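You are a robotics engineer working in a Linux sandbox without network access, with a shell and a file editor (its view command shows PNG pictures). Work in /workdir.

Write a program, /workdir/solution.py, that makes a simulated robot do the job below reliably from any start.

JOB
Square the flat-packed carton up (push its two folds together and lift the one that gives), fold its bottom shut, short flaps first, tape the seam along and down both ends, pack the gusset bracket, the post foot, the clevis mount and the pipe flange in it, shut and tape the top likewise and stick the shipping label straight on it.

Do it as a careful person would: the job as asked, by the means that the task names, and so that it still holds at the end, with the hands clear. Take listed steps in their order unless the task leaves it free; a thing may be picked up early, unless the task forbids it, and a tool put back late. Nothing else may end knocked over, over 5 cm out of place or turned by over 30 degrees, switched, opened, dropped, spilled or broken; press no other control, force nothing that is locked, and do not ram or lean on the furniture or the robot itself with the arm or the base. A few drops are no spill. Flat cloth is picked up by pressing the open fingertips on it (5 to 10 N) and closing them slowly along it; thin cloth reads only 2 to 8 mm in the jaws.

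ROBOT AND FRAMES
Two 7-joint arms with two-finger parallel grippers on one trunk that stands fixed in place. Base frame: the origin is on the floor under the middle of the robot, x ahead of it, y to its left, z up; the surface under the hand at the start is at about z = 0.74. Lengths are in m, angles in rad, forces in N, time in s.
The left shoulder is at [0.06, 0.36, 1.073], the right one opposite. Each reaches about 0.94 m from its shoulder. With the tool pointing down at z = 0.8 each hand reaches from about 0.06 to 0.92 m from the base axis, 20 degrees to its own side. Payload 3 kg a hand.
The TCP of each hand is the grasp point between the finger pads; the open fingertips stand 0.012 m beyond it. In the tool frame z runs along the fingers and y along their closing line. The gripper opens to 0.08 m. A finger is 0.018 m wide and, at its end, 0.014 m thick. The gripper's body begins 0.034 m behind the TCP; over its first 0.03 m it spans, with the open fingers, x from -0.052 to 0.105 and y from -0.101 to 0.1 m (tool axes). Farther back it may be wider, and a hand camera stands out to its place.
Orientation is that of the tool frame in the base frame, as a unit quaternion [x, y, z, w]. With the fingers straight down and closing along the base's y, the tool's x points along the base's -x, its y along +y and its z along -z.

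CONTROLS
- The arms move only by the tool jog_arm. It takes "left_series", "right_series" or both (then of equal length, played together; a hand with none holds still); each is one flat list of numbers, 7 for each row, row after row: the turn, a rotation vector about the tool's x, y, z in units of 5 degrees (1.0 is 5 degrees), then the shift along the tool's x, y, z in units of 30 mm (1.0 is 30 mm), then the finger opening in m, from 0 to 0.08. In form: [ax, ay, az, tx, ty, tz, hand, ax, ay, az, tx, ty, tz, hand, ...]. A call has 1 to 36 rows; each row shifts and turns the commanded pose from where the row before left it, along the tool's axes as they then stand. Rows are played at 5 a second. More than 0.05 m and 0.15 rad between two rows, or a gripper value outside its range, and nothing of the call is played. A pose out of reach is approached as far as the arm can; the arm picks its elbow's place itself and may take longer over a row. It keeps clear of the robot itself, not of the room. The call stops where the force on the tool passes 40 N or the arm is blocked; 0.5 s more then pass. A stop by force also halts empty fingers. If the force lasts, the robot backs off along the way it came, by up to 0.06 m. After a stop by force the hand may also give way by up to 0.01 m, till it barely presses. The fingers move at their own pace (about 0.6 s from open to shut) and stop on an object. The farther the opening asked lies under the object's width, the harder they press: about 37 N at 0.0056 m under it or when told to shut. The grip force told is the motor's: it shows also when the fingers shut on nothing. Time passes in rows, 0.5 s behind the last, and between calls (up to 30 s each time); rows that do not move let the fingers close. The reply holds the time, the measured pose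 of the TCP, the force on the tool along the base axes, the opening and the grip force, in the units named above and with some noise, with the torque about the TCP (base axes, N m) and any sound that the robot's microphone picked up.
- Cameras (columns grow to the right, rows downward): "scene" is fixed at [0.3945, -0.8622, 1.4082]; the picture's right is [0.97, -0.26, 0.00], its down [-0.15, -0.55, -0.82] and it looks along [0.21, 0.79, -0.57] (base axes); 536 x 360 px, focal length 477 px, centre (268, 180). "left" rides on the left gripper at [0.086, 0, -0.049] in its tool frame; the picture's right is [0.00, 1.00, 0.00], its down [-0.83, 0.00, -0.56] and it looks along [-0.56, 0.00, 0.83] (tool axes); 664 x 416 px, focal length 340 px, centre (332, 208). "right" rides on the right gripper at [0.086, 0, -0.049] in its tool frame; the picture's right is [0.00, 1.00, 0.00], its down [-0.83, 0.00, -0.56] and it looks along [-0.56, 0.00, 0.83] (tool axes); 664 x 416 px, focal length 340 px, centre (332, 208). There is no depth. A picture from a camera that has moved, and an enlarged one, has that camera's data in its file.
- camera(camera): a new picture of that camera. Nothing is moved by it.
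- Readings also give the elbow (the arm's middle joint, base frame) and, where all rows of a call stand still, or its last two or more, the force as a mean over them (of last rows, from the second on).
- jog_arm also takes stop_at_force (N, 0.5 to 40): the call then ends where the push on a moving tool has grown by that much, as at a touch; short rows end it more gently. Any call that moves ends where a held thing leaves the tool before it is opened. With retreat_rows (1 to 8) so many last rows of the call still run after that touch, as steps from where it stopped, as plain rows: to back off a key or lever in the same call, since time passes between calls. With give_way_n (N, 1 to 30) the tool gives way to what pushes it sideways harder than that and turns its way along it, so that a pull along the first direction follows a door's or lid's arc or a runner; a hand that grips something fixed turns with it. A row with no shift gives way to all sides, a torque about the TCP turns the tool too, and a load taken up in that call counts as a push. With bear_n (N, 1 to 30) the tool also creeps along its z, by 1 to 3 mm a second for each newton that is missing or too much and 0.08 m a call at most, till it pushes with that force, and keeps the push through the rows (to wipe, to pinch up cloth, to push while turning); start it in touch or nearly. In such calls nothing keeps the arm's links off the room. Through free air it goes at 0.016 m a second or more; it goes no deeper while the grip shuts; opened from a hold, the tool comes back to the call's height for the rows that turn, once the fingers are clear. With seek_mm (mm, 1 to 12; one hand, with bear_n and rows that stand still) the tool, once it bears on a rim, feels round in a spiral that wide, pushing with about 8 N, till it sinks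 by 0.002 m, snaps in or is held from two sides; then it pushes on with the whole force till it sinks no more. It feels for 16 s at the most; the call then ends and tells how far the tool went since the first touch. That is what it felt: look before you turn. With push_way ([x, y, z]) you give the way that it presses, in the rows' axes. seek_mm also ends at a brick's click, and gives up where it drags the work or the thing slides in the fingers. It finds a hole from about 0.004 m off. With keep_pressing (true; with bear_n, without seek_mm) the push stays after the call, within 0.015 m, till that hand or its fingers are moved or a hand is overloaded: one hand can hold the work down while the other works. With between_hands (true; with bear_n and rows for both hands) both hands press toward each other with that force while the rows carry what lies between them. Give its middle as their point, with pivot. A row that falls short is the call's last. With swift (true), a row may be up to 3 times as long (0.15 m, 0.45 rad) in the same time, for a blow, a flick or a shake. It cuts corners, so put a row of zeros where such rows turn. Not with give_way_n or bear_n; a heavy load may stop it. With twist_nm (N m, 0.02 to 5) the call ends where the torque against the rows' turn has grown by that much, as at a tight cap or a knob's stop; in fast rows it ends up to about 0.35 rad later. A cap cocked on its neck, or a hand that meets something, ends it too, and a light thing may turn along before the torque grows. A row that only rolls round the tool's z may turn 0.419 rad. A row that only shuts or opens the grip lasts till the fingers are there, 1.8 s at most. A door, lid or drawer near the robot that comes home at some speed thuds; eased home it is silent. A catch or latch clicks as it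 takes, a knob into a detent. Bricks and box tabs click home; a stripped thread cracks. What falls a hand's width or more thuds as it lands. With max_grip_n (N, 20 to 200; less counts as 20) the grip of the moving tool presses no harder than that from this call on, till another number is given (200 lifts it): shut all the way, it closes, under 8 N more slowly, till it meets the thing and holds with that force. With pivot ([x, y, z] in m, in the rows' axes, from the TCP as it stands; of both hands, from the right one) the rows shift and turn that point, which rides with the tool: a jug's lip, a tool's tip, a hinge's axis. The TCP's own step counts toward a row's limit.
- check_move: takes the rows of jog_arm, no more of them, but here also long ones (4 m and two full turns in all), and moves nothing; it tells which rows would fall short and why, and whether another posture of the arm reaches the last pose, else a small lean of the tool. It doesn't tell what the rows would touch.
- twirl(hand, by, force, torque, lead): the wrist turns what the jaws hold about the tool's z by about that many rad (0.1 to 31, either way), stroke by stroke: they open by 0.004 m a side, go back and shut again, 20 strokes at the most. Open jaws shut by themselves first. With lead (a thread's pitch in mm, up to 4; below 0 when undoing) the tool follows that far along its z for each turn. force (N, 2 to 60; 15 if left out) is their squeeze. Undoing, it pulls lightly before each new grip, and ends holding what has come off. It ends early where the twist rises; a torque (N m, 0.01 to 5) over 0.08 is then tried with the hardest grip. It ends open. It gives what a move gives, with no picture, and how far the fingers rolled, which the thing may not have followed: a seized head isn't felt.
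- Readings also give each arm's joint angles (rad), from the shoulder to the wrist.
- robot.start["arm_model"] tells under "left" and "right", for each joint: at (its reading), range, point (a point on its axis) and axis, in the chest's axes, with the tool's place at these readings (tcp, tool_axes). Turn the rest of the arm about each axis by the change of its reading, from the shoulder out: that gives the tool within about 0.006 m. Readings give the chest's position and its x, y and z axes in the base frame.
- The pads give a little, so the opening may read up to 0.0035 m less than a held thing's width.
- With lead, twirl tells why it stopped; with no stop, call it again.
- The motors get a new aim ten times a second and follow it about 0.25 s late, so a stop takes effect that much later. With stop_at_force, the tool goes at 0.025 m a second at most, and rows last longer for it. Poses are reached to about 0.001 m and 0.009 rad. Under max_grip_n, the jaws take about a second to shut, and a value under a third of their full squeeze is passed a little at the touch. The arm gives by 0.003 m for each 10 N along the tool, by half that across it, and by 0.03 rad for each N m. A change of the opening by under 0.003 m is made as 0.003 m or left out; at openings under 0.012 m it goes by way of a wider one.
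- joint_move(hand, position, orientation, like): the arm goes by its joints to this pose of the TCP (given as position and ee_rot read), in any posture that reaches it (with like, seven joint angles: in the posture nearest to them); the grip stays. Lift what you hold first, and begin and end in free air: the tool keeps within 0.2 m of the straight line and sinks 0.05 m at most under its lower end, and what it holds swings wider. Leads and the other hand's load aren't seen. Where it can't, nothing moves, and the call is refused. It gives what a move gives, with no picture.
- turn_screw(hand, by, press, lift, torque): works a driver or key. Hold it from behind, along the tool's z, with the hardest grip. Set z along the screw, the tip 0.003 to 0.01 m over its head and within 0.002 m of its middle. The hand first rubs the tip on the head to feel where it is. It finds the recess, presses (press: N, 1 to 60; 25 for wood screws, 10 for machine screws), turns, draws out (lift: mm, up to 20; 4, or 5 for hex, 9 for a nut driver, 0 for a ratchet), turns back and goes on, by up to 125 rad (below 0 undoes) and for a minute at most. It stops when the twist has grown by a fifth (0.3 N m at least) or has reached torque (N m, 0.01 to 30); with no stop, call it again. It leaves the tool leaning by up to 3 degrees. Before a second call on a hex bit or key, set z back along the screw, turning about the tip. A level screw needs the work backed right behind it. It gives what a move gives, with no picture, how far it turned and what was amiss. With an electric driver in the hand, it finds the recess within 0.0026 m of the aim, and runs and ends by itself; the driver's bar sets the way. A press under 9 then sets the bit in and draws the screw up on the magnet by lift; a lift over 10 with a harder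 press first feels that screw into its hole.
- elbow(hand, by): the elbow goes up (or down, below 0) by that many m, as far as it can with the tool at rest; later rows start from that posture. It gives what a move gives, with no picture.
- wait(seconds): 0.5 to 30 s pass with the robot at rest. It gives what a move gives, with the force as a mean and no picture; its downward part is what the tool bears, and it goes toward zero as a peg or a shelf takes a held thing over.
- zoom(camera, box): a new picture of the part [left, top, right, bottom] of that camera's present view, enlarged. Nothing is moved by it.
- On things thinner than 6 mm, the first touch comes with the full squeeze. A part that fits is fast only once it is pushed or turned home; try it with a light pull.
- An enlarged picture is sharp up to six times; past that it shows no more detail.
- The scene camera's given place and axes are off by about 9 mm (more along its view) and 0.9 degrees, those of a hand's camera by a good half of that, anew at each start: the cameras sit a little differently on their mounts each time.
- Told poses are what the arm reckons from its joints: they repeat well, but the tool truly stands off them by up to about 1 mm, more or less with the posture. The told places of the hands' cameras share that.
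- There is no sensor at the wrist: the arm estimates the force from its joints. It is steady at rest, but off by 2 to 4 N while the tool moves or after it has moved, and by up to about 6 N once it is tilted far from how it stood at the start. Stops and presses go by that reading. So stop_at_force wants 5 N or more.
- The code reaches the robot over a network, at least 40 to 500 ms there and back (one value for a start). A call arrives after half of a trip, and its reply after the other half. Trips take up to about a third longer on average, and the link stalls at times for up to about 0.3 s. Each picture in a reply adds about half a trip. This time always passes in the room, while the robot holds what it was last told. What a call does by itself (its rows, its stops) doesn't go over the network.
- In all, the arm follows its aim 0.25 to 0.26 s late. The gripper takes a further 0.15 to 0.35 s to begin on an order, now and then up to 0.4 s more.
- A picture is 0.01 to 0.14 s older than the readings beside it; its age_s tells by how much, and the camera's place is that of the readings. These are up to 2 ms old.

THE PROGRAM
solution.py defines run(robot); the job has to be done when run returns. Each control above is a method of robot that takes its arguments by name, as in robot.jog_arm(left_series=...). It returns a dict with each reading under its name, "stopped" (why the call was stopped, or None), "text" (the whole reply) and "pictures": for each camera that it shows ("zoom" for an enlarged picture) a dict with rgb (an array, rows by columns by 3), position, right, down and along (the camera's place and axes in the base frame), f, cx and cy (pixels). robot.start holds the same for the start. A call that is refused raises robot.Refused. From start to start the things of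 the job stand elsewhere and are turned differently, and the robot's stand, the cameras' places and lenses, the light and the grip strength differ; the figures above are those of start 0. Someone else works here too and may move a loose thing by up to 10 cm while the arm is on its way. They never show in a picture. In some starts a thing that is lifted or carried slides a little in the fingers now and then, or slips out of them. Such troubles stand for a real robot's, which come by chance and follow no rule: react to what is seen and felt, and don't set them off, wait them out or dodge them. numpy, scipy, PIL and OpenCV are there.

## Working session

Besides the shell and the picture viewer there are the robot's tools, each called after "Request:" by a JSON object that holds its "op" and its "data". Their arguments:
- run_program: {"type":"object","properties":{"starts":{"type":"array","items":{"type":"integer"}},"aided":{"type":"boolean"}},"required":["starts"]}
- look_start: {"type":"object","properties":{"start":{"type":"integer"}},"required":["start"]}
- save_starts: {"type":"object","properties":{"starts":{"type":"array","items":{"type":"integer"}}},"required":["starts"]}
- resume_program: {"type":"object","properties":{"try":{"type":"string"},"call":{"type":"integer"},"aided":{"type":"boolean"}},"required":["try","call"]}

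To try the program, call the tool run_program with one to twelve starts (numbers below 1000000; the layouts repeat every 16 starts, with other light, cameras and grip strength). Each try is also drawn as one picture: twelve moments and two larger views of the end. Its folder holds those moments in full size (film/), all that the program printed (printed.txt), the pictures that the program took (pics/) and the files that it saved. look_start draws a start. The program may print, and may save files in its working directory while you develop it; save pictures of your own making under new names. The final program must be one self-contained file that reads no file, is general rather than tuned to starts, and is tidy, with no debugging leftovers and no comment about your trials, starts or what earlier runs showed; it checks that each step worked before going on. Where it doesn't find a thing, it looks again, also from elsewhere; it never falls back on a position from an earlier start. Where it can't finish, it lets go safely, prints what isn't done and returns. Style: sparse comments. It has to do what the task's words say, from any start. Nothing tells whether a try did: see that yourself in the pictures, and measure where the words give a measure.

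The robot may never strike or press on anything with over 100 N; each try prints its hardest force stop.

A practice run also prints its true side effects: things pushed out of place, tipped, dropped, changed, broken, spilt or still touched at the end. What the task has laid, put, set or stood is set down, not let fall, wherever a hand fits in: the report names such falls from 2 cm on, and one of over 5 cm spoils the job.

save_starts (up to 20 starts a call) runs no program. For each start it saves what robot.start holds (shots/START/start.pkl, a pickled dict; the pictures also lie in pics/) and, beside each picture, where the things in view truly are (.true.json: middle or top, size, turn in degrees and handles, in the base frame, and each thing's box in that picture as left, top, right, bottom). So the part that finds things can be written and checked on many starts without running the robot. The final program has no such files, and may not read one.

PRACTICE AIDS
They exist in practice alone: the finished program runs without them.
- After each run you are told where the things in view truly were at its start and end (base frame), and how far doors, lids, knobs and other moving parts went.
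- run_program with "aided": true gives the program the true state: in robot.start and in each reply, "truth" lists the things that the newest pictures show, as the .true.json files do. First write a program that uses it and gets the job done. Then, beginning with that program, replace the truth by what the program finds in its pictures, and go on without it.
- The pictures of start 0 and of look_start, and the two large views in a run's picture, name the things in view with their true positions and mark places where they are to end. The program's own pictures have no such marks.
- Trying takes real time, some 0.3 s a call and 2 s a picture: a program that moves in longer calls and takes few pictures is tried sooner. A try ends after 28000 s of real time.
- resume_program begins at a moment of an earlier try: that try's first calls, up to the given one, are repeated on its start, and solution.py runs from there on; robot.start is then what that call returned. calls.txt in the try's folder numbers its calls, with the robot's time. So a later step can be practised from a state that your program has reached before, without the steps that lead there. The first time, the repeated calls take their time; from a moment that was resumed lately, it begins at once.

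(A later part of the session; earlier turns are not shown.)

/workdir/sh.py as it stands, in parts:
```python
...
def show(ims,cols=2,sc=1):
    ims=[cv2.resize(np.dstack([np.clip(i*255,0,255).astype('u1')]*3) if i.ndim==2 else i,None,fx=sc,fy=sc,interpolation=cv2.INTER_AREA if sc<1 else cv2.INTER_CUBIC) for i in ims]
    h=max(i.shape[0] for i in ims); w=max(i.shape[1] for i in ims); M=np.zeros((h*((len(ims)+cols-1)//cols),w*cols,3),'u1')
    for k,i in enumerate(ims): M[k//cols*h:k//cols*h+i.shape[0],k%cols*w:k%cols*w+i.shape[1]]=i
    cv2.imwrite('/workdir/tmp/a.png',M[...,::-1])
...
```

View /workdir/runs/095_start190/film.png

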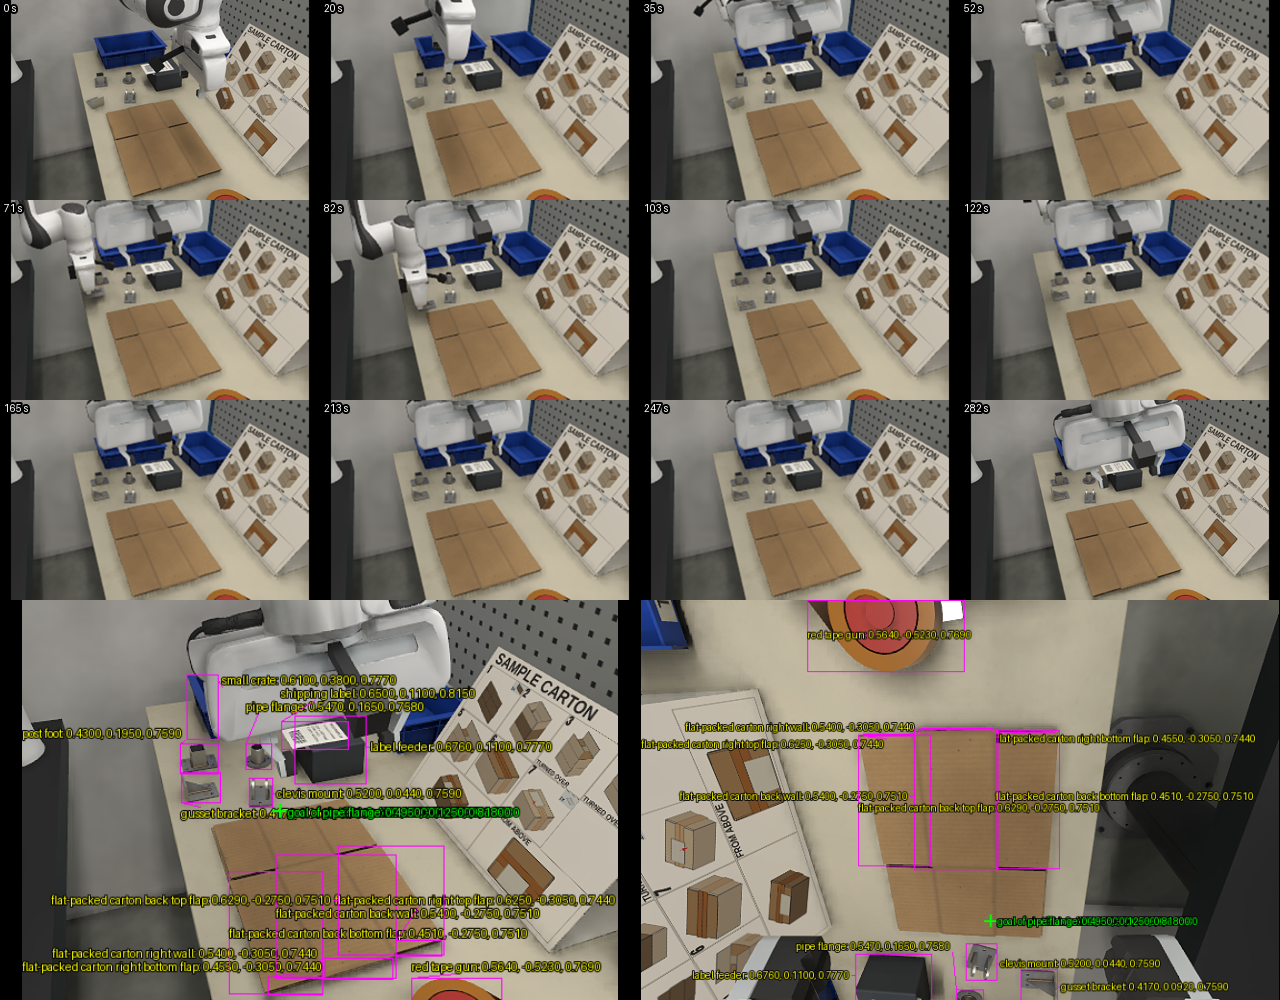

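```bash
cd /workdir && sed -n 1,312p src/40_job.py
```

```text
# ---------------------------------------------------------------- the job

WORK_YAW = -30
LABEL_ACROSS = .035
SWEEP = np.hypot(LONG + SHORT, 2 * (HALF_WALL + FLAP)) / 2
LEFT_VIEWS = [('left', vec(.42, .14, 1.22), vec(.62, .12, TABLE), 0),
              ('left', vec(.58, .3, 1.15), vec(.58, .08, TABLE), -90),
              ('left', vec(.4, .3, 1.1), vec(.55, .2, TABLE), -20),
              ('left', vec(.62, .1, 1.12), vec(.6, .1, TABLE), -60)]
RIGHT_VIEWS = [('right', vec(.42, -.48, 1.22), vec(.62, -.45, TABLE), 0),
               ('right', vec(.55, -.58, 1.15), vec(.72, -.55, TABLE), 0),
               ('right', vec(.6, -.65, 1.15), vec(.6, -.4, TABLE), 90)]
WIDE_VIEWS = [('right', vec(.42, -.3, 1.25), vec(.6, -.2, TABLE), 0),
              ('left', vec(.42, .1, 1.25), vec(.6, -.05, TABLE), 0)]


def slant(yaw):
    """Fingers pointing 45 degrees down along yaw, one over the other, the camera on the right."""
    return rot(Z, yaw) @ frame((1, 0, -1), -Z)


class Job:
    def __init__(self, robot):
        self.hands = Hands(robot)
        self.edge = self.crates = self.gun = self.gun_rest = self.plate = self.label = self.lying = self.box = None
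        self.work = self.opening_place = self.packing_place = None
        self.parts, self.kinds, self.upset = {}, dict(PARTS), set()
        self.packed, self.filled = [], None

    def attempt(self, action, *arguments, times=3):
        for left in reversed(range(times)):
            try:
                return action(*arguments)
            except Trouble as trouble:
                if not left:
                    raise
                print('Trying again:', trouble)

    def work_on_box(self, action, expected, fault, times=3):
        """Acts and measures the carton, again and again while fault(pictures) names something amiss."""
        def once():
            try:
                action()
            except Trouble as trouble:
                print('Interrupted:', trouble)
            amiss = fault(self.look_at_box(*expected()))
            if amiss:
                raise Trouble(amiss)
        self.attempt(once, times=times)

    # ------------------------------------------------------------ looking

    def seek(self, what, find, views, pictures=()):
        """What find makes of the pictures, with further views added until it finds something."""
        pictures, views = list(pictures), list(views)
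        while True:
            found = find(pictures) if pictures else None
            if found is not None:
                return found
            if not views:
                raise Trouble(f'the {what} is not to be seen')
            self.hands.withdraw(views[0][0])
            pictures.append(self.hands.view(*views.pop(0)))

    def survey(self):
        """Finds everything, and learns the cameras' mounts from the flat carton's outline."""
        hands = self.hands
        hands.go(**{hand: (at_height(hands.aim[hand][0], SAFE),) for hand in HANDS})
        seen = {hand: [hands.view(*views[0])] for hand, views in zip(HANDS, (LEFT_VIEWS, RIGHT_VIEWS))}
        lying = self.seek('carton', lambda pictures: find_flat_carton(pictures, 0), LEFT_VIEWS[1:] + RIGHT_VIEWS[1:],
                          seen['left'] + seen['right'])
        middle = flat_middle(lying)
        for hand, side in SIDE.items():
            seen[hand].append(hands.view(hand, middle + (-.17, .03 * side, .38), middle + .02 * X, 0))
            seen[hand].append(hands.view(hand, middle + (-.06, .2 * side, .42), middle, -90 * side))
            if hand == 'left':
                left = [seen[hand][0], hands.view(*LEFT_VIEWS[1])]
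        pictures = seen['left'] + seen['right']
        lying, found = fit(lying_carton, lying, (.02, .02, 5), pictures, Picture.card, (14, 10, 6, 4, 3, 3),
                           cameras=[*hands.cameras.values()])
        if found < .7:
            raise Trouble('the flat carton is not clearly seen')
        self.lying, self.edge = vec(*lying, 2), find_edge(pictures)
        self.crates = find_crates(pictures + left) & (MAP[..., 0] > self.edge)
        self.gun = self.gun_rest = self.seek('tape gun', find_gun, RIGHT_VIEWS[1:], seen['right'][:2])
        self.label = self.seek('label', find_label, LEFT_VIEWS[2:], left)
        self.look_for_parts(LEFT_VIEWS[2:], left)
        self.plan_places()

    def plan_places(self):
        ahead = max(self.edge + .085, .605)
        self.work = vec(ahead, max(-.18, self.gun[1] + .3, ahead - .785), 0)
        self.packing_place = vec(max(self.edge + .085, .495 + .2 * self.edge), self.work[1], 0)
        self.opening_place = vec(max(self.edge - .025, .39), max(-.165, self.gun[1] + .425),
                                 np.interp(self.edge, (.45, .55), (-40, -50)))
        self.hands.divide = self.work[1]

    def look_for_parts(self, views, pictures=()):
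        names = [name for name in PARTS if name not in self.packed]
        kinds = [(name, kind) for name in names for kind in (PARTS[name], *(PARTS[name].tumbled() if name in self.upset else ()))]

        def on_table(x, y):
            return (self.edge < x < self.edge + .4 and -.3 < y < .5 and apart((x - .02, y), self.label) > .085
                    and (self.box is None or apart((x, y), self.box.centre) > .1))

        def find(pictures):
            self.parts = {}
            for name, (kind, place) in find_parts(pictures, kinds, on_table).items():
                self.kinds[name], self.parts[name] = kind, place
            return self.parts if len(self.parts) == len(names) and len(pictures) > 1 else None

        self.seek('whole set of parts', find, views, pictures)

    def side_view(self, hand, target):
        eye, yaw = ((-.1, .3, 1.17), -70) if hand == 'left' else ((.07, -.4, 1.17), 100)
        self.hands.withdraw(hand)
        return self.hands.view(hand, at_height(target, 0) + eye, target, yaw)

    def side_views(self, target):
        self.hands.withdraw()
        self.side_view('right', target)
        return [self.side_view('left', target), self.hands.picture('right')]

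    def look_at_lying(self, expected):
        pictures = self.side_views(flat_middle(expected))
        self.lying = self.seek('lying carton', lambda pictures: find_lying(pictures, expected), WIDE_VIEWS, pictures)

    def look_at_box(self, *expected):
        """Measures the carton, starting from each of the expected states."""
        pictures = self.side_views(at_height(expected[0].centre, expected[0].middle))
        self.box = self.seek('carton', lambda pictures: find_box(pictures, expected), WIDE_VIEWS, pictures)
        self.hands.safe = 1 if self.box.turns == 2 else SAFE
        if apart(self.box.centre, expected[0].centre) > .05:
            return self.side_views(at_height(self.box.centre, self.box.middle))
        return pictures

    def follow_box(self, *pictures):
        """Corrects the carton's place while a hand is busy."""
        box = self.box

        def moved(*place):
            return Box(box.turns, *place, *box.values()[3:])
        place, found = fit(lambda *place: moved(*place).solids(), box.values()[:3], (.01, .01, 3), pictures, Picture.card)
        if found < .4:
            raise Trouble('the carton is not where it was')
        self.box = moved(*place)

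    def heights(self, without, *boxes):
        solids = [solid for name, place in self.parts.items() if name != without
                  for solid in placed(self.kinds[name].solids, *place)]
        solids += [solid for box in boxes if box for solid in box.solids()]
        return relief(self.crates, solids + placed(FEEDER, *self.label))

    # ------------------------------------------------------------ handling the parts

    def reaches_down_to(self, pose, yaw):
        return all(self.hands.arms['left'].reaches(point, pose[1], yaw) for point in (pose[0], at_height(pose[0], 1)))

    def choose_grip(self, name, place, heights, way):
        """A (turn, tilt, rise, play) for which the hand is clear.

        A 'roomy' or 'packing' grip suits the part's slot, a 'square' one lies on its faces, an 'askew' one need not."""
        kind = self.kinds[name]
        period = {'square': min(kind.period, 180), 'askew': 15}.get(way, kind.period) or 30
        yaws = [wrap(place[2] + kind.across + turn + 90) - 90 for turn in range(0, 360, period)]
        yaws.sort(key=lambda yaw: abs(yaw + 100))
        tilts = (kind.tilt, kind.tilt + 8) if way in ('roomy', 'packing') else (0, 15, -15, 25, -25)
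        fits = {'roomy': [(.02, .003)], 'askew': [(.025, .01), (.02, 0)]}.get(way, [(.02, .003), (.009, 0), (.008, -.005)])
        for (play, margin), rise, yaw, tilt in itertools.product(fits, (0, .003, .006), yaws, tilts):
            grip = yaw - place[2], tilt, rise, play
            pose = kind.grip_pose(place, *grip)
            if headroom(heights, pose, margin) > .001 and self.reaches_down_to(pose, yaw):
                return grip
        return None

    def close_on(self, name, grip):
        hands, kind = self.hands, self.kinds[name]
        pose = kind.grip_pose(self.parts[name], *grip)
        hands.withdraw('left')
        hands.swing('left', at_height(pose[0], 1), pose[1])
        for height in (.11, .03):
            hands.go(left=[shifted(pose, height * Z, pose[2])] * 3)
            place, found = refit(kind.solids, self.parts[name], [hands.picture('left')], Picture.metal,
                                 (16, 10, 6, 4, 3), kind.period > 0)
            if found < .15 or apart(place, self.parts[name]) > .012:
                raise Trouble(f'the {name} is not where it was')
            self.parts[name] = place
            pose = kind.grip_pose(place, *grip)
        hands.go(left=pose, step=.01, feel=10)
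        hands.grip(left=0)
        return pose

    def take_part(self, name, grip):
        hands, pose = self.hands, self.close_on(name, grip)
        if not hands.holds('left', self.kinds[name].width) or hands.pose('left')[0][2] > pose[0][2] + .005:
            hands.grip(left=pose[2])
            raise Trouble(f'the {name} is not gripped')

    def tug(self, name, heights):
        """Drags a hemmed-in part into the open by whichever of its sides the hand gets at."""
        hands, place = self.hands, self.parts[name]
        grip = self.choose_grip(name, place, heights, 'askew')
        if grip is None:
            raise Trouble(f'there is no room to grip the {name}')
        pose, room = self.close_on(name, grip), clearance(heights)
        steps = sorted((step for length in (.03, .06, .09) for step in cylinder(0, 0, length, [0])),
                       key=lambda step: -room[cell(np.linspace(place, place + step, 6))].sum())
        steps = (step for step in steps
                 if place[0] + step[0] > self.edge + .05 and headroom(heights, shifted(pose, step, 0), 0) > 0
                 and self.reaches_down_to(shifted(pose, step), place[2] + grip[0]))
        hands.go(left=shifted(pose, next(steps, 0) + .001 * Z, 0), step=.008, feel=10)
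        hands.grip(left=pose[2])
        self.leave_part(.12)
        self.look_for_parts(LEFT_VIEWS)

    def carry(self, name, yaws, tilt, goal, height, lean=np.eye(3)):
        """Lifts the held part and takes it over the goal, turning between the two yaws."""
        hands = self.hands
        start = at_height(hands.aim['left'][0], height)
        hands.go(left=(start,), step=.025)
        way = [(start + (at_height(goal, height) - start) * share, down(np.interp(share, (0, 1), yaws)) @ rot(Y, tilt))
               for share in (.25, .5, .75, 1)]
        hands.go(left=way[:2] + [(point, lean @ axes) for point, axes in way[2:]], step=.03)
        if not hands.holds('left', self.kinds[name].width):
            raise Trouble(f'the {name} has left the fingers')

    def handle(self, action, name):
        """Runs action(name); after a failure the part is put down, if still held, and looked for afresh."""
        hands = self.hands

        def once():
            if name not in self.parts:
                hands.withdraw('left')
                if self.box and self.has_come_in(name):
                    return
                self.look_for_parts(LEFT_VIEWS)
            try:
                action(name)
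            except Trouble:
                if hands.aim['left'][2] == 0 and hands.holds('left', self.kinds[name].width):
                    self.set_down(name, self.parts[name])
                hands.grip(left=self.kinds[name].width + .02)
                self.parts.pop(name, None)
                self.upset.add(name)
                raise
        self.attempt(once, times=5)

    def set_down(self, name, place):
        hands, kind = self.hands, self.kinds[name]
        point, start = placed([kind.grip], *place)[0], hands.aim['left'][0]
        if apart(point, start) > .02:
            hands.go(left=[(at_height(start, .95),), (at_height(point, .95),)], step=.03)
        hands.go(left=(at_height(hands.aim['left'][0], point[2] + .02),), step=.02)
        hands.go(left=(hands.aim['left'][0] - .022 * Z,), step=.004, feel=6)
        hands.grip(left=kind.width + .02)
        self.leave_part(.1)

    def leave_part(self, rise):
        hands = self.hands
        hands.go(left=(hands.aim['left'][0] + rise * Z,), step=.025)
        hands.swing('left', at_height(hands.aim['left'][0], hands.safe), hands.aim['left'][1])

    def open_boxes(self):
        """Wherever the carton may stand while it is packed."""
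        if self.box and not self.astray():
            return [self.box]
        places = [self.packing_place[:2] + (ahead, .02) for ahead in (-.02, 0, .015)]
        return [self.box] + [Box(2, *place, WORK_YAW, 90, -69, -69, -69, -69) for place in places]

    def in_the_way(self, name, place, heights, way='packing'):
        if self.box is None:
            middles = flat_middle(self.opening_place), (flat_middle(self.opening_place) + flat_middle(self.lying)) / 2
            if apart(place, middles[0]) < SWEEP + .05 or apart(place, middles[1]) < SWEEP + .01 or apart(place, self.work) < .24:
                return True
        return self.choose_grip(name, place, heights, way) is None

    def park(self, name):
        """Sets a part down on the nearest free spot from which it can be packed."""
        kind, place = self.kinds[name], self.parts[name]
        now, later = self.heights(name, self.box), self.heights(name, *self.open_boxes())
        grip = self.choose_grip(name, place, now, 'square')
        if grip is None:
            return self.tug(name, now)
        free = clearance(later) > kind.radius + .004
        spots = block(np.arange(self.edge + .045, self.edge + .3, .01), np.arange(0, .4, .015), [0])
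        spots = sorted(spots[free[cell(spots)]], key=lambda spot: apart(spot, place))
        yaw = place[2] + grip[0]
        for spot, turned in itertools.product(spots, sorted(range(-180, 1, 45), key=lambda other: abs(other - yaw))):
            goal = vec(*spot[:2], turned - grip[0] if kind.period else 0)
            pose = kind.grip_pose(goal, turned - goal[2], *grip[1:3], .02)
            if (headroom(now, pose) > .002 and not self.in_the_way(name, goal, later, 'roomy')
                    and self.reaches_down_to(pose, turned)):
                break
        else:
            raise Trouble(f'there is no free spot for the {name}')
        self.take_part(name, grip)
        way = np.linspace(at_height(place, 0), spot, 20)[:, None] + cylinder(0, 0, .05, [0])
        self.carry(name, (yaw, turned), grip[1], pose[0], pose[0][2] + now[cell(way)].max() - TABLE + .02)
        self.set_down(name, goal)
        self.parts[name] = goal

    def clear_way(self, name):
        for _ in range(4):
            if not self.in_the_way(name, self.parts[name], self.heights(name, *self.open_boxes())):
                return
            self.park(name)
        raise Trouble(f'the {name} cannot be got into the open')

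    def make_room(self):
        for name in sorted(PARTS, key=lambda name: -self.parts[name][1]):
```

```bash
cd /workdir && sed -n 311,318p src/40_job.py; cat mock.py; ls runs/095_start190/pics | head -60 | tr '\n' ' '; cat runs/095_start190/pics/*061*.json; ls -d runs/*start174 runs/*start14 runs/*start46 runs/*start62
```

```text
    def make_room(self):
        for name in sorted(PARTS, key=lambda name: -self.parts[name][1]):
            self.handle(self.clear_way, name)

    # ------------------------------------------------------------ squaring up

    def draw(self, start, end, axes, turn, opening=.08):
        """Slides and turns a thing on the table under the right hand's fingertips, pressed on it at start."""
"""offline reach/clearance check: mock.py [layouts]"""
import sys,glob,pickle,os
os.environ['OMP_NUM_THREADS']='1'
sys.path.insert(0,'/workdir'); from sv import survey
for f in sorted(glob.glob('/workdir/src/*.py')): exec(open(f).read().replace('if give > .6 * depth:','shift[:]=0\n                if 1:').replace('if hands.rips > rips','if 1').replace('if 4 < load < 15','if 1'))
cv2.setNumThreads(1); np.set_printoptions(suppress=True,linewidth=200)
GUN=[GUN_HANDLE,cylinder(.0366,.0103,.054,(0,.058)),block((-.045,.04),(-.035,.03),(0,.01)),np.vstack([cylinder(.141,-.05,.012,(0,.058)),block([.05],(-.045,.04),(0,.058))])]
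FOOT=[.82,.86,1.01,.92,.88,.83,.97,.99,.97,.84,.89,.82,.82,.80,.77,.82]
START=pickle.load(open('/workdir/shots/0/start.pkl','rb'))
def scene(i):
    f='/workdir/tmp/scene%d.pkl'%i
    if not os.path.exists(f):
        S,t=survey(i); cams={'l':Camera(),'r':Camera()}; P={k:Picture(v,cams[k[-1]]) for k,v in S.items() if k[-1]!='s'}
        A=[P[k] for k in P if k[:-2] in('over','c0','c1')]; c=find_flat_carton([P['over:l'],P['over:r']],0)
        c,q=fit(lying_carton,c,[.02,.02,5],A,Picture.card,(14,10,6,4,3,3),list(cams.values())); L=[P[k] for k in ('over:l','side:l') if k in P]
        pickle.dump(dict(lying=c,edge=find_edge(A),crates=find_crates(A+L)&(MAP[...,0]>find_edge(A)),gun=find_gun([P['over:r'],P['c0:r']]),label=find_label(L),parts={n:vec(*t[n]['centre'][:2],t[n]['yaw']*(PARTS[n].period>0)) for n in PARTS}),open(f,'wb'))
    return pickle.load(open(f,'rb'))
def segs(arm,q):
    x,R,P,A=arm.forward(q); fl=x-R[:,2]*.103
    return dict(upper=(P[1],P[3],.075),fore=(P[3],P[5],.075),wr=(P[5],P[6],.06),l7=(P[6],fl,.055),hand=(x-R[:,2]*.07-R[:,1]*.07,x-R[:,2]*.07+R[:,1]*.07,.032),cam=(x-R[:,2]*.06,x-R[:,2]*.06+R[:,0]*.09,.02))
TT=np.linspace(0,1,12)[:,None]
class Fake:
    Refused=ValueError
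    def __init__(s,i):
        s.start=START; s.i=i; s.q={h:vec(*START[h+'_joint angles']) for h in HANDS}; s.g=dict(left=.08,right=.08); s.log={}; s.t=0; s.sw=dict(left=0,right=25); s.gun=None
    def bind(s,job): s.job=job; s.cmd={h:job.hands.pose(h) for h in HANDS}
    def note(s,what,v,lim):
        f=sys._getframe()
        while f and not (f.f_code.co_name in vars(Job) and f.f_code.co_name not in('attempt','seek','handle')): f=f.f_back
        j=s.job; k=(f.f_code.co_name if f else 'end')+('%d'%j.box.turns if j.box else ''),what
        if v<lim: s.log[k]=min(v,s.log.get(k,(9,))[0]),f.f_lineno if f and v<s.log.get(k,(9,))[0] else s.log.get(k,(0,0))[1]
    def check(s,hs):
        j=s.job; S={h:segs(j.hands.arms[h],s.q[h]) for h in HANDS}; pts={h:{k:(a+(b-a)*TT,r) for k,(a,b,r) in S[h].items()} for h in HANDS}
        s.note('arms',min(np.linalg.norm(a[:,None]-b[None],axis=2).min()-r-u for k,(a,r) in pts['left'].items() for m,(b,u) in pts['right'].items() if not(k in('hand','cam') and m in('hand','cam'))),.04)
        s.note('hands',min(np.linalg.norm(a[:,None]-b[None],axis=2).min()-r-u for k,(a,r) in pts['left'].items() for m,(b,u) in pts['right'].items() if k in('hand','cam') and m in('hand','cam')),.005)
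        for h in hs:
            p,R=s.cmd[h]; arm=j.hands.arms[h]; P=hand_points(s.g[h])@R.T+p
            P=np.vstack([P,(block((-.033,.033),(-.1,0,.1),[-.1])@R.T+p),(block([.105],(-.022,.022),[-.08])@R.T+p)]+[a+d*r for k,(a,r) in pts[h].items() if k in('fore','wr','l7') for d in(-Z,X,unit(X-Z))])
            if h=='right' and s.gun is not None: P=np.vstack([P,s.gun@R.T+p])
            for name,H in s.H.items():
                if name=='gun' and s.near_gun and h=='right': continue
                d=P[:,2]-H[cell(P)]; d=d[H[cell(P)]>TABLE+.005]
                if len(d): s.note(h[0]+'-'+name,d.min(),.004)
            m=(abs(P[:,1]+.25)<.25)&(P[:,2]<1.02)
            if m.any(): s.note(h[0]+'-poster',((FOOT[s.i]+(P[m,2]-.74)*.75-P[m,0])*.8).min(),.015)
            s.note(h[0]+'-j%d'%(abs(s.q[h][:,None]-arm.limits).min(1).argmin()+1),abs(s.q[h][:,None]-arm.limits).min()/10,.008); s.note(h[0]+'-straight',(s.q[h][3]-.35)/10,.02)
            if h=='left': s.note('elbow',.42-S[h]['upper'][1][1],0)
    def reply(s):
        r=dict(stopped=None,text='')
        for h in HANDS: r.update({h+'_position':s.cmd[h][0],h+'_ee_rot':Rotation.from_matrix(s.cmd[h][1]).as_quat(),h+'_force':[0,0,0],h+'_joint angles':s.q[h],h+'_opening':s.g[h],h+'_finger_force':float(os.environ.get('GRIP',21))})
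        return r
    def solve(s,h):
        arm=s.job.hands.arms[h]; q=s.q[h]; s.q[h],e=arm.approach(*s.cmd[h],q,s.sw[h])
        if e>.001:
            for sw in (s.sw[h],s.sw[h]+25):
                if e>.001: s.q[h],e=min((s.q[h],e),arm.posture(*s.cmd[h],sw),key=lambda r:r[1])
        s.note(h[0]+'-miss',-e,-.001)
    def jog_arm(s,**k):
        rows={h:np.reshape(k[h+'_series'],(-1,7)) for h in HANDS if h+'_series' in k}; n=len(next(iter(rows.values()))); s.t+=n*.2+.8
        for i in range(n):
            for h,r in rows.items():
                r=r[i]; assert np.linalg.norm(r[3:6])*.03<.05 and np.linalg.norm(r[:3])*5<8.59 and 0<=r[6]<=.08,r
                p,R=s.cmd[h]; s.cmd[h]=p+R@r[3:6]*.03,R@Rotation.from_rotvec(np.radians(r[:3]*5)).as_matrix(); s.g[h]=r[6]; s.solve(h)
            if i%2==0 or i==n-1: s.check(rows)
        return s.reply()
    def joint_move(s,hand,position,orientation,like):
        s.cmd[hand]=vec(*position),Rotation.from_quat(orientation).as_matrix(); s.q[hand]=vec(*like); s.sw[hand]=30 if sys._getframe(2).f_code.co_name=='take_label' else s.job.hands.arms[hand].swing; s.solve(hand); s.check([hand]); s.t+=4; return s.reply()
Hands.force=lambda *a:vec(0,0,0)
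Hands.holds=lambda *a:True; Hands.picture=lambda *a:None
def gun_droop(p): return -6.
def gun_has_slid(p): return False
def plate_spot(p): return None
Hands.raise_elbow=lambda *a:None
def refit(solids,place,*a): return place,1.*(solids is not LABEL)
class Mock(Job):
    def maps(s,without=None):
        none=s.crates&False; s.hands.robot.H=dict(crate=relief(s.crates,[]),feeder=relief(none,placed(FEEDER,*s.label)),gun=relief(none,placed(GUN,*s.gun)),parts=relief(none,[x for n,p in s.parts.items() if n!=without for x in placed(PARTS[n].solids,*p)]))
    def survey(s):
        s.__dict__.update(scene(s.hands.robot.i)); s.maps(); s.hands.robot.near_gun=False; s.gun_rest=s.gun; s.lying=vec(*s.lying,2); s.hands.withdraw(); s.plan_places(); s.moved=[]
    def seek(s,what,find,views,pictures=()):
        s.hands.withdraw(views[0][0]); s.hands.view(*views[0]); return (s.gun,'plate') if 'gun' in what else s.label
    def handle(s,action,name): s.maps(name); a=s.parts[name].copy(); action(name); s.maps(); s.moved+=[(name[:4],a.round(2),s.parts[name].round(2))] if name in s.parts and apart(a,s.parts[name])>0 else []
    def look_at_lying(s,e): s.side_views(flat_middle(e)); s.lying=e
    def look_at_box(s,*e): s.side_views(at_height(e[0].centre,e[0].middle)); s.box=e[0]; s.hands.safe=1 if s.box.turns==2 else SAFE
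    def follow_box(s,*p): pass
    def metal_inside(s): s.hands.view('left',s.box.at(0,0,.27),s.box.at(0,0),s.box.yaw-90); return .1*(4-len(s.parts))
    def stick_label(s): s.take_label(); s.lay_label(); s.look_at_box(s.box)
    def work_on_box(s,action,expected,fault,times=3): action(); s.look_at_box(*expected())
    def take_gun(s):
        r=s.hands.robot; r.near_gun=True; x=Job.take_gun(s); p,R=r.cmd['right']; r.gun=(np.vstack(placed(GUN,*s.gun))-p)@R; return x
    def put_gun_back(s,*a): Job.put_gun_back(s,*a); s.hands.robot.gun=None; s.hands.robot.near_gun=False
    def attempt(s,action,*a,**k): return action(*a)
def one(i):
    r=Fake(i); j=Mock(r); r.bind(j)
    try:
        for n,f in j.steps(): f()
    except Trouble as t: r.log[('TROUBLE',str(t))]=0,0
    return '%d t%d '%(i,r.t)+', '.join('%s %s %d'%(*k,v[0]*1000) for k,v in r.log.items() if not re.search(SKIP,'%s %s'%k))
SKIP=os.environ.get('SKIP','take_label. l-feeder|fold_long_flaps. arms|lay_label2 arms|straight|-j[0-9]')
if __name__=='__main__':
    from multiprocessing import Pool
    for x in Pool(2).imap(one,[int(a) for a in sys.argv[1:]] or range(16)): print(x,flush=True)
000_left.json 000_left.png 000_right.json 000_right.png 000_scene.json 000_scene.png 004_left.json 004_left.png 008_right.json 008_right.png 011_left.json 011_left.png 015_left.json 015_left.png 018_left.json 018_left.png 022_right.json 022_right.png 026_right.json 026_right.png 030_left.json 030_left.png 032_left.json 032_left.png 048_left.json 048_left.png 051_left.json 051_left.png 073_left.json 073_left.png 077_left.json 077_left.png 081_left.json 081_left.png 083_left.json 083_left.png 089_left.json 089_left.png 093_left.json 093_left.png 098_left.json 098_left.png 102_left.json 102_left.png 107_left.json 107_left.png 111_left.json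 111_left.png 116_left.json 116_left.png 120_left.json 120_left.png 125_left.json 125_left.png 129_left.json 129_left.png runs/006_start14
runs/007_start14
runs/048_start14
runs/049_start14
runs/052_start14
runs/053_start14
runs/054_start14
runs/058_start14
runs/076_start46
runs/079_start62
runs/088_start174cat: 'runs/095_start190/pics/*061*.json': No such file or directory
```

```bash
cd /workdir && sed -n 1,92p src/25_things.py; sed -n '/^def relief/,$p' src/28_box.py
```

```text
# ---------------------------------------------------------------- the things and how they are found

LONG, SHORT, BOARD, HALF_WALL, FLAP = .21, .15, .0036, .0505, .075
NEAR, FAR, FRONT, BACK = 180, 0, -90, 90
SIDES = (NEAR, FAR, FRONT, BACK)
STRAIGHT, SHUT = (0, 0, 0, 0), (90, 90, 90, 90)
CRATE_TOP = TABLE + .075


def carton_solids(corner, upper, lower):
    """Walls and flaps round the tube's middle; a flap's angle is 0 in line with its wall and 90 when shut."""
    slant, solids = vec(cos(corner), sin(corner), 0), []
    walls = ((-LONG / 2 * X, -slant, SHORT), (LONG / 2 * X, slant, SHORT),
             (-SHORT / 2 * slant, X, LONG), (SHORT / 2 * slant, -X, LONG))
    for (middle, along, length), top, bottom in zip(walls, upper, lower):
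        axes = np.array([along, np.cross(along, Z), Z])
        hinge = HALF_WALL - (BOARD if length == SHORT else 0)
        solids.append(block((-length / 2, length / 2), (0, BOARD), (-hinge, hinge)) @ axes + middle)
        flap = block((BOARD - length / 2, length / 2 - BOARD), (-BOARD / 2, BOARD / 2), (0, FLAP))
        for end, angle in ((1, top), (-1, bottom)):
            solids.append((flap @ rot(X, -angle) + (0, BOARD / 2, hinge)) * (1, 1, end) @ axes + middle)
    return solids


def along_fold(lying):
    return vec(cos(lying[2]), sin(lying[2]), 0)


def flat_middle(lying):
    return at_height(lying, TABLE) + along_fold(lying) * (LONG + SHORT) / 2


def lying_carton(x, y, yaw, corner=2.):
    """(x, y) is the left fold; yaw points from it to the right fold."""
    along = vec(cos(yaw), sin(yaw), 0)
    middle = vec(x, y, TABLE + BOARD + SHORT / 2 * sin(corner)) + along * (LONG + SHORT * cos(corner)) / 2
    return [solid @ np.array([along, Z, np.cross(along, Z)]) + middle
            for solid in carton_solids(corner, STRAIGHT, STRAIGHT)]


def plate(length, width, height):
    x, y = length / 2, width / 2
    return np.vstack([block((-x, x), (.002 - y, y - .002), (0, height)), block((.002 - x, x - .002), (-y, y), (0, height))])


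def lug(y):
    rim = [(.015 * cos(a), .023 + .015 * sin(a)) for a in range(0, 181, 30)] + [(.015, 0), (-.015, 0)]
    return np.array([(x, y + side, z) for x, z in rim for side in (-.002, .002)])


class Kind:
    """A sort of part: its solids, the turn after which it looks the same, its grip and its place in the carton.

    The hand's yaw is the part's plus `across`; `tilt` raises the hand's camera over the carton's rim."""

    def __init__(self, solids, period, grip, width, across, slot, tilt):
        self.solids, self.period, self.grip, self.width = solids, period, vec(*grip), width
        self.across, self.slot, self.tilt = across, slot, tilt
        self.radius = np.linalg.norm(np.vstack(solids)[:, :2], axis=1).max()

    def grip_pose(self, place, turn, tilt, rise, play):
        return placed([self.grip], *place)[0] + rise * Z, down(place[2] + turn) @ rot(Y, tilt), self.width + play

    def tumbled(self):
        """The sorts that the part makes when it rests on a side or on its head, gripped by its plate's edges."""
        corners = np.vstack(self.solids) - .009 * Z
        for axis, across in ((Y, 0), (X, 90))[:2 if self.period else 1]:
            heights = [-np.min(corners @ rot(axis, angle)[2]) for angle in range(360)]
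            for angle in range(30, 330 if self.period == 360 else 181):
                if heights[angle] == min(heights[angle - 10:angle + 10]):
                    solids = [solid @ rot(axis, angle).T for solid in self.solids]
                    low, high = np.vstack(solids).min(axis=0), np.vstack(solids).max(axis=0)
                    solids = [solid - at_height((low + high) / 2, low[2]) for solid in solids]
                    base = solids[0]
                    grip = .6 * base.mean(axis=0) + .4 * base[base[:, 2] > base[:, 2].max() - .005].mean(axis=0)
                    yield Kind(solids, 180, grip, np.ptp(base @ axis), across, (self.slot[0], .8 * self.slot[1]), self.tilt)


PARTS = {
    'gusset bracket': Kind([plate(.06, .048, .003), block((-.03, -.027), (-.024, .024), (0, .038)),
                            np.vstack([block((-.027, .02), (-.0015, .0015), [0]), (-.027, 0, .034)])],
                           360, (-.0285, 0, .038), .048, 0, (.042, -.008), 10),
    'post foot': Kind([plate(.07, .05, .004), block((-.014, .014), (-.014, .014), (0, .038))],
                      180, (0, 0, .038), .028, 90, (-.042, .04), 15),
    'clevis mount': Kind([plate(.064, .044, .004), lug(-.012), lug(.012)],
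                         180, (0, 0, .035), .028, 0, (.042, .035), 15),
    'pipe flange': Kind([cylinder(0, 0, .027, (0, .004)), cylinder(0, 0, .0133, (0, .036))],
                        0, (0, 0, .036), .027, 0, (-.042, -.018), 0),
}
GUN_HANDLE = np.vstack([block((-.149, -.025), (-.0277, -.0063), (.016, .042)),
def relief(crates, solids):
    """The heights of everything on the table, a little widened."""
    heights = np.where(crates, CRATE_TOP, TABLE)
    for solid in solids:
        heights = np.maximum(heights, stencil([solid], MAP[0, 0], heights.shape) * solid[:, 2].max())
    return cv2.dilate(heights, np.ones((3, 3)))


def clearance(heights):
    """How far each cell is from the nearest thing."""
    return cv2.distanceTransform((heights <= TABLE).astype('u1'), cv2.DIST_L2, 3) * CELL


def hand_points(opening, margin=0.):
    """Points on the underside of a hand, in its tool frame."""
    across, both = np.linspace(-.1 - margin, .1 + margin, 21), vec(-1, 1)
    return np.vstack([block((-.022 - margin, 0, .022 + margin), across, [-.036]),
                      block(both * (.033 + margin), across, (-.052, -.1)),
                      block([-.052 - margin], (-.017, 0, .017), [-.04]),
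                      block((.06, .075, .09, .105 + margin), (-.022, 0, .022), (-.035, -.06, -.08)),
                      block((-.009, .009), np.outer(both, opening / 2 + vec(0, .007, .014 + margin)).ravel(), [.012]),
                      block((-.01, .01), both * (opening / 2 + .021 + margin), [-.02])])


def headroom(heights, pose, margin=.003):
    points = hand_points(pose[2], margin) @ pose[1].T + pose[0]
    return np.min(points[:, 2] - heights[cell(points)])
```

```bash
cd /workdir && cat runs/095_start190/pics/004_left.json; echo; sed -n '/^class Hands/,$p' src/30_robot.py; sed -n '/^class Camera/,/def project/p' src/20_vision.py
```

```text
{"position": [0.4204, 0.1398, 1.2195], "right": [0.0154, 0.9992, -0.0361], "down": [0.921, -0.0001, 0.3894], "along": [0.3892, -0.0393, -0.9203], "f": 339.7, "cx": 332.0, "cy": 208.0, "age_s": 0.036}
class Hands:
    """Moves the hands through poses (point, axes, opening); what is None or left out stays as it is."""

    def __init__(self, robot):
        self.robot, self.reply = robot, robot.start
        self.arms = {hand: Arm(robot.start['arm_model'][hand], robot.start['chest position'], swing)
                     for hand, swing in zip(HANDS, (0, 25))}
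        self.cameras = {hand: Camera() for hand in HANDS}
        self.aim = {hand: (*self.pose(hand), .08) for hand in HANDS}
        self.divide, self.safe = -.15, SAFE
        self.rips = 0

    def pose(self, hand):
        return vec(*self.reply[hand + '_position']), Rotation.from_quat(self.reply[hand + '_ee_rot']).as_matrix()

    def force(self, hand):
        return vec(*self.reply[hand + '_force'])

    def opening(self, hand):
        return self.reply[hand + '_opening']

    def holds(self, hand, width):
        return max(width - .005, width * .4) < self.opening(hand) < width + .004

    def go(self, step=.045, turn=8, tip=np.zeros(3), feel=None, bear=None, hitches=0, **ways):
        """The tool point `tip` goes by rows of at most step and turn. Gives True where it ended at a felt touch."""
        ways = {hand: way if isinstance(way, list) else [way] for hand, way in ways.items()}
        last = {hand: by_tip(*self.aim[hand][:2], -tip, self.aim[hand][2]) for hand in ways}
        rows = {hand: [] for hand in ways}
        for k in range(max(map(len, ways.values()))):
            goal, count = {}, 1
            for hand, way in ways.items():
                given = (*way[min(k, len(way) - 1)], None, None)
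                goal[hand] = tuple(old if new is None else new for old, new in zip(last[hand], given))
                distance = np.linalg.norm(goal[hand][0] - last[hand][0])
                angle = Rotation.from_matrix(last[hand][1].T @ goal[hand][1]).magnitude()
                needed = max(distance / step, np.degrees(angle) / turn, (distance + angle * np.linalg.norm(tip)) / .048)
                count = max(count, int(np.ceil(needed - 1e-6)))
            for hand in ways:
                steps = [between(last[hand], goal[hand], (n + 1) / count) for n in range(count)]
                rows[hand] += [by_tip(point, axes, tip, opening) for point, axes, opening in steps]
            last = goal
        options = {name: value for name, value in (('stop_at_force', feel), ('bear_n', bear)) if value}
        return self.play(rows, options, hitches)

    def play(self, rows, options, hitches):
        """Where an arm falls a little short of a row, the rest is played from where it got."""
        part = {hand: way[:36] for hand, way in rows.items()}
        series = {hand + '_series': self.series(hand, way) for hand, way in part.items()}
        self.reply = self.robot.jog_arm(**series, **options)
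        text, stopped, played = self.reply['text'], self.reply['stopped'], min(map(len, part.values()))
        self.rips += ''.join(re.findall(r'heard:.*', text)).count('rip')
        hitch = re.search(r'(?:stopped in row|out of reach.*?row) (\d+).*', text)
        played = min(played, int(hitch[1])) if hitch else played
        for hand, way in part.items():
            unsure = hitch or stopped or 'bear_n' in options
            self.aim[hand] = (*self.pose(hand), way[played - 1][2]) if unsure else way[-1]
        if 'as much as was asked' in text:
            return True
        if 'left the tool' in text:
            raise Trouble('what was held has left the fingers')
        if hitch or stopped:
            behind = max(np.linalg.norm(self.aim[hand][0] - way[played - 1][0]) for hand, way in part.items())
            lagging = hitch and re.search('blocked|out of reach', hitch[0]) and 'outside' not in hitch[0]
            if not lagging or behind > .035 or hitches > 5:
                raise Trouble(hitch[0] if hitch else stopped)
        rest = {hand: way[played:] for hand, way in rows.items() if way[played:]}
        return bool(rest) and self.go(step=.049, turn=8.4, feel=options.get('stop_at_force'), bear=options.get('bear_n'),
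                                      hitches=hitches + bool(hitch), **rest)

    def series(self, hand, way):
        numbers = []
        for (point, axes, _), (goal, turned, opening) in zip([self.aim[hand]] + way, way):
            turn = np.degrees(Rotation.from_matrix(axes.T @ turned).as_rotvec())
            numbers += [*turn / 5, *axes.T @ (goal - point) / .03, min(opening, .08)]
        return [float(number) for number in numbers]

    def both(self, *way, **options):
        """Moves the two hands through a way of {hand: pose}."""
        return self.go(**{hand: [poses[hand] for poses in way] for hand in HANDS}, **options)

    def limit_grip(self, hand, force):
        series = self.series(hand, [self.aim[hand]])
        self.reply = self.robot.jog_arm(**{hand + '_series': series}, max_grip_n=force)

    def grip(self, **openings):
        self.go(**{hand: [(None, None, opening)] * 3 for hand, opening in openings.items()})

    def by_joints(self, hand, point, axes, angles):
        """Gives False, and moves nothing, where no way is found."""
        try:
            self.reply = self.robot.joint_move(hand=hand, position=point.tolist(), like=angles.tolist(),
                                               orientation=Rotation.from_matrix(axes).as_quat().tolist())
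        except self.robot.Refused:
            return False
        self.aim[hand] = (*(self.pose(hand) if self.reply['stopped'] else (point, axes)), self.aim[hand][2])
        if self.reply['stopped']:
            raise Trouble(self.reply['stopped'])
        return True

    def swing(self, hand, point, axes, elbow=None):
        """A move by the joints through free air, if need be by way of postures in between."""
        arm, start = self.arms[hand], vec(*self.reply[hand + '_joint angles'])
        angles, miss = arm.posture(point, axes, elbow)
        for share in (.25, .5, .75, None):
            if self.by_joints(hand, point, axes, angles):
                return
            if share is None or miss > .003:
                raise Trouble(f'the {hand} arm finds no way')
            midway = start + (angles - start) * share
            tcp, tool = arm.forward(midway)[:2]
            self.by_joints(hand, at_height(tcp, max(tcp[2], self.safe + .03)), tool, midway)

    def raise_elbow(self, hand):
        """Brings an elbow that has sunk outward back up, which keeps the wrist from stretching."""
        arm = self.arms[hand]
        rise = arm.forward(arm.posture(*self.pose(hand))[0])[2][3, 2] - self.reply[hand + '_elbow'][2]
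        if rise > .015:
            with contextlib.suppress(self.robot.Refused):
                self.reply = self.robot.elbow(hand=hand, by=float(rise))

    def beside(self, hand, point, room=.22):
        side = SIDE[hand]
        return vec(point[0], self.divide + side * max(side * (point[1] - self.divide), room), max(point[2], self.safe))

    def withdraw(self, *hands, room=.22):
        """Straight up, then out to each hand's own side."""
        points = {hand: self.aim[hand][0] for hand in hands or HANDS}
        ways = {hand: [(at_height(point, max(point[2], self.safe - .02)),), (self.beside(hand, point, room),)]
                for hand, point in points.items() if np.linalg.norm(self.beside(hand, point, room) - point) > .005}
        try:
            if ways:
                self.go(**ways)
        except Trouble:
            for hand in ways:
                point, axes, _ = self.aim[hand]
                self.swing(hand, self.arms[hand].within_reach(self.beside(hand, point, room), axes), axes)

    def above(self, **poses):
        self.withdraw(*poses)
        for hand in set(HANDS) - set(poses):
            self.withdraw(hand, room=.38)
        for hand, pose in poses.items():
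            self.swing(hand, self.arms[hand].within_reach(self.beside(hand, pose[0]), pose[1]), pose[1])
        self.go(**{hand: (at_height(pose[0], max(pose[0][2], self.safe - .02)), *pose[1:]) for hand, pose in poses.items()})

    def picture(self, hand):
        return Picture(self.robot.camera(camera=hand)['pictures'][hand], self.cameras[hand])

    def view(self, hand, eye, target, yaw):
        """A picture of the target from the eye, or from as near to it as the arm gets with ease."""
        shoulder = at_height(self.arms[hand].points[0], eye[2])
        for _ in range(12):
            axes = frame(target - eye, rot(Z, yaw) @ Y)
            axes = np.column_stack([axes[:, 1], -axes[:, 0], axes[:, 2]]) @ CAMERA_AXES.T
            point = eye - axes @ CAMERA_PLACE
            if self.arms[hand].reaches(point, axes):
                break
            eye = eye + .025 * unit(shoulder - eye)
        self.swing(hand, point, axes)
        self.go(**{hand: [(None, None, .08)] * 2})
        return self.picture(hand)
class Camera:
    """What is learned about a camera: its colour of the bare table and its error (shift, turn, its arm's offset)."""
    SPREAD = .005, .005, .009, .007, .007, .007, .0012, .0012

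    def __init__(self):
        self.mount = np.zeros(8)
        self.tint = None


class Picture:
    def __init__(self, shot, camera):
        self.camera = camera
        self.rgb = shot['rgb']
        self.focal, self.centre = shot['f'], vec(shot['cx'], shot['cy']) - .5
        self.told = vec(*shot['position']), np.column_stack([shot['right'], shot['down'], shot['along']])
        smooth = cv2.GaussianBlur(self.rgb.astype('f4'), (0, 0), .8)
        log, clipped = np.log(smooth + 6), ramp(smooth, 243, 250)
        self.light, warm, red = log[..., 1], log[..., 0] - log[..., 2], log[..., 0] - log[..., 1]
        if camera.tint is None:
            camera.tint = self.table_tint(warm, red, clipped.max(axis=2))
        warm, self.red = warm - camera.tint[0], red - camera.tint[1]
        # Where the table is overexposed it reads too pale.
        table_blue = np.percentile(smooth[..., 2][abs(warm) <= max(.04, abs(warm).min())], 90)
        warm += clipped[..., 0] * np.maximum(.45 * warm - 1.45 * self.red, 0)
        self.warm = warm + clipped[..., 1] * ramp(smooth[..., 2] / table_blue, 1.3, 1.2) * np.maximum(-warm, 0)

    def table_tint(self, warm, red, clipped):
        """The palest of the common colours where the table must be; the other one is the card's."""
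        pixels = self.project(block(np.arange(.56, .76, .003), np.arange(-.65, .3, .003), [TABLE]))
        warm, red, clipped, light = (self.sample(image, pixels[self.shows(pixels)]) for image in (warm, red, clipped, self.light))
        pale = (light > np.percentile(light, 90) - .5) & (warm > -.2) & (clipped < .5)
        pale &= warm < np.percentile(warm[pale], 15) + .2
        count, bins = np.histogram(warm[pale], np.arange(-.2, .5, .01))
        table = pale & (abs(warm - bins[np.convolve(count, [1, 2, 3, 2, 1], 'same').argmax()] - .005) < .03)
        return float(np.median(warm[table])), float(np.median(red[table]))

    def pose(self):
        (position, axes), mount = self.told, self.camera.mount
        return position + axes @ mount[:3] + at_height(mount[6:], 0), axes @ Rotation.from_rotvec(mount[3:6]).as_matrix()

    def project(self, points):
```

```bash
cd /workdir && python3 - <<'E'
exec(open('sh.py').read())
show([cv2.imread('runs/095_start190/pics/%s.png'%n)[...,::-1] for n in ('004_left','018_left','048_left','051_left','073_left','077_left','081_left','083_left','129_left')],3,.66)
E
```

```text
(no output)
```

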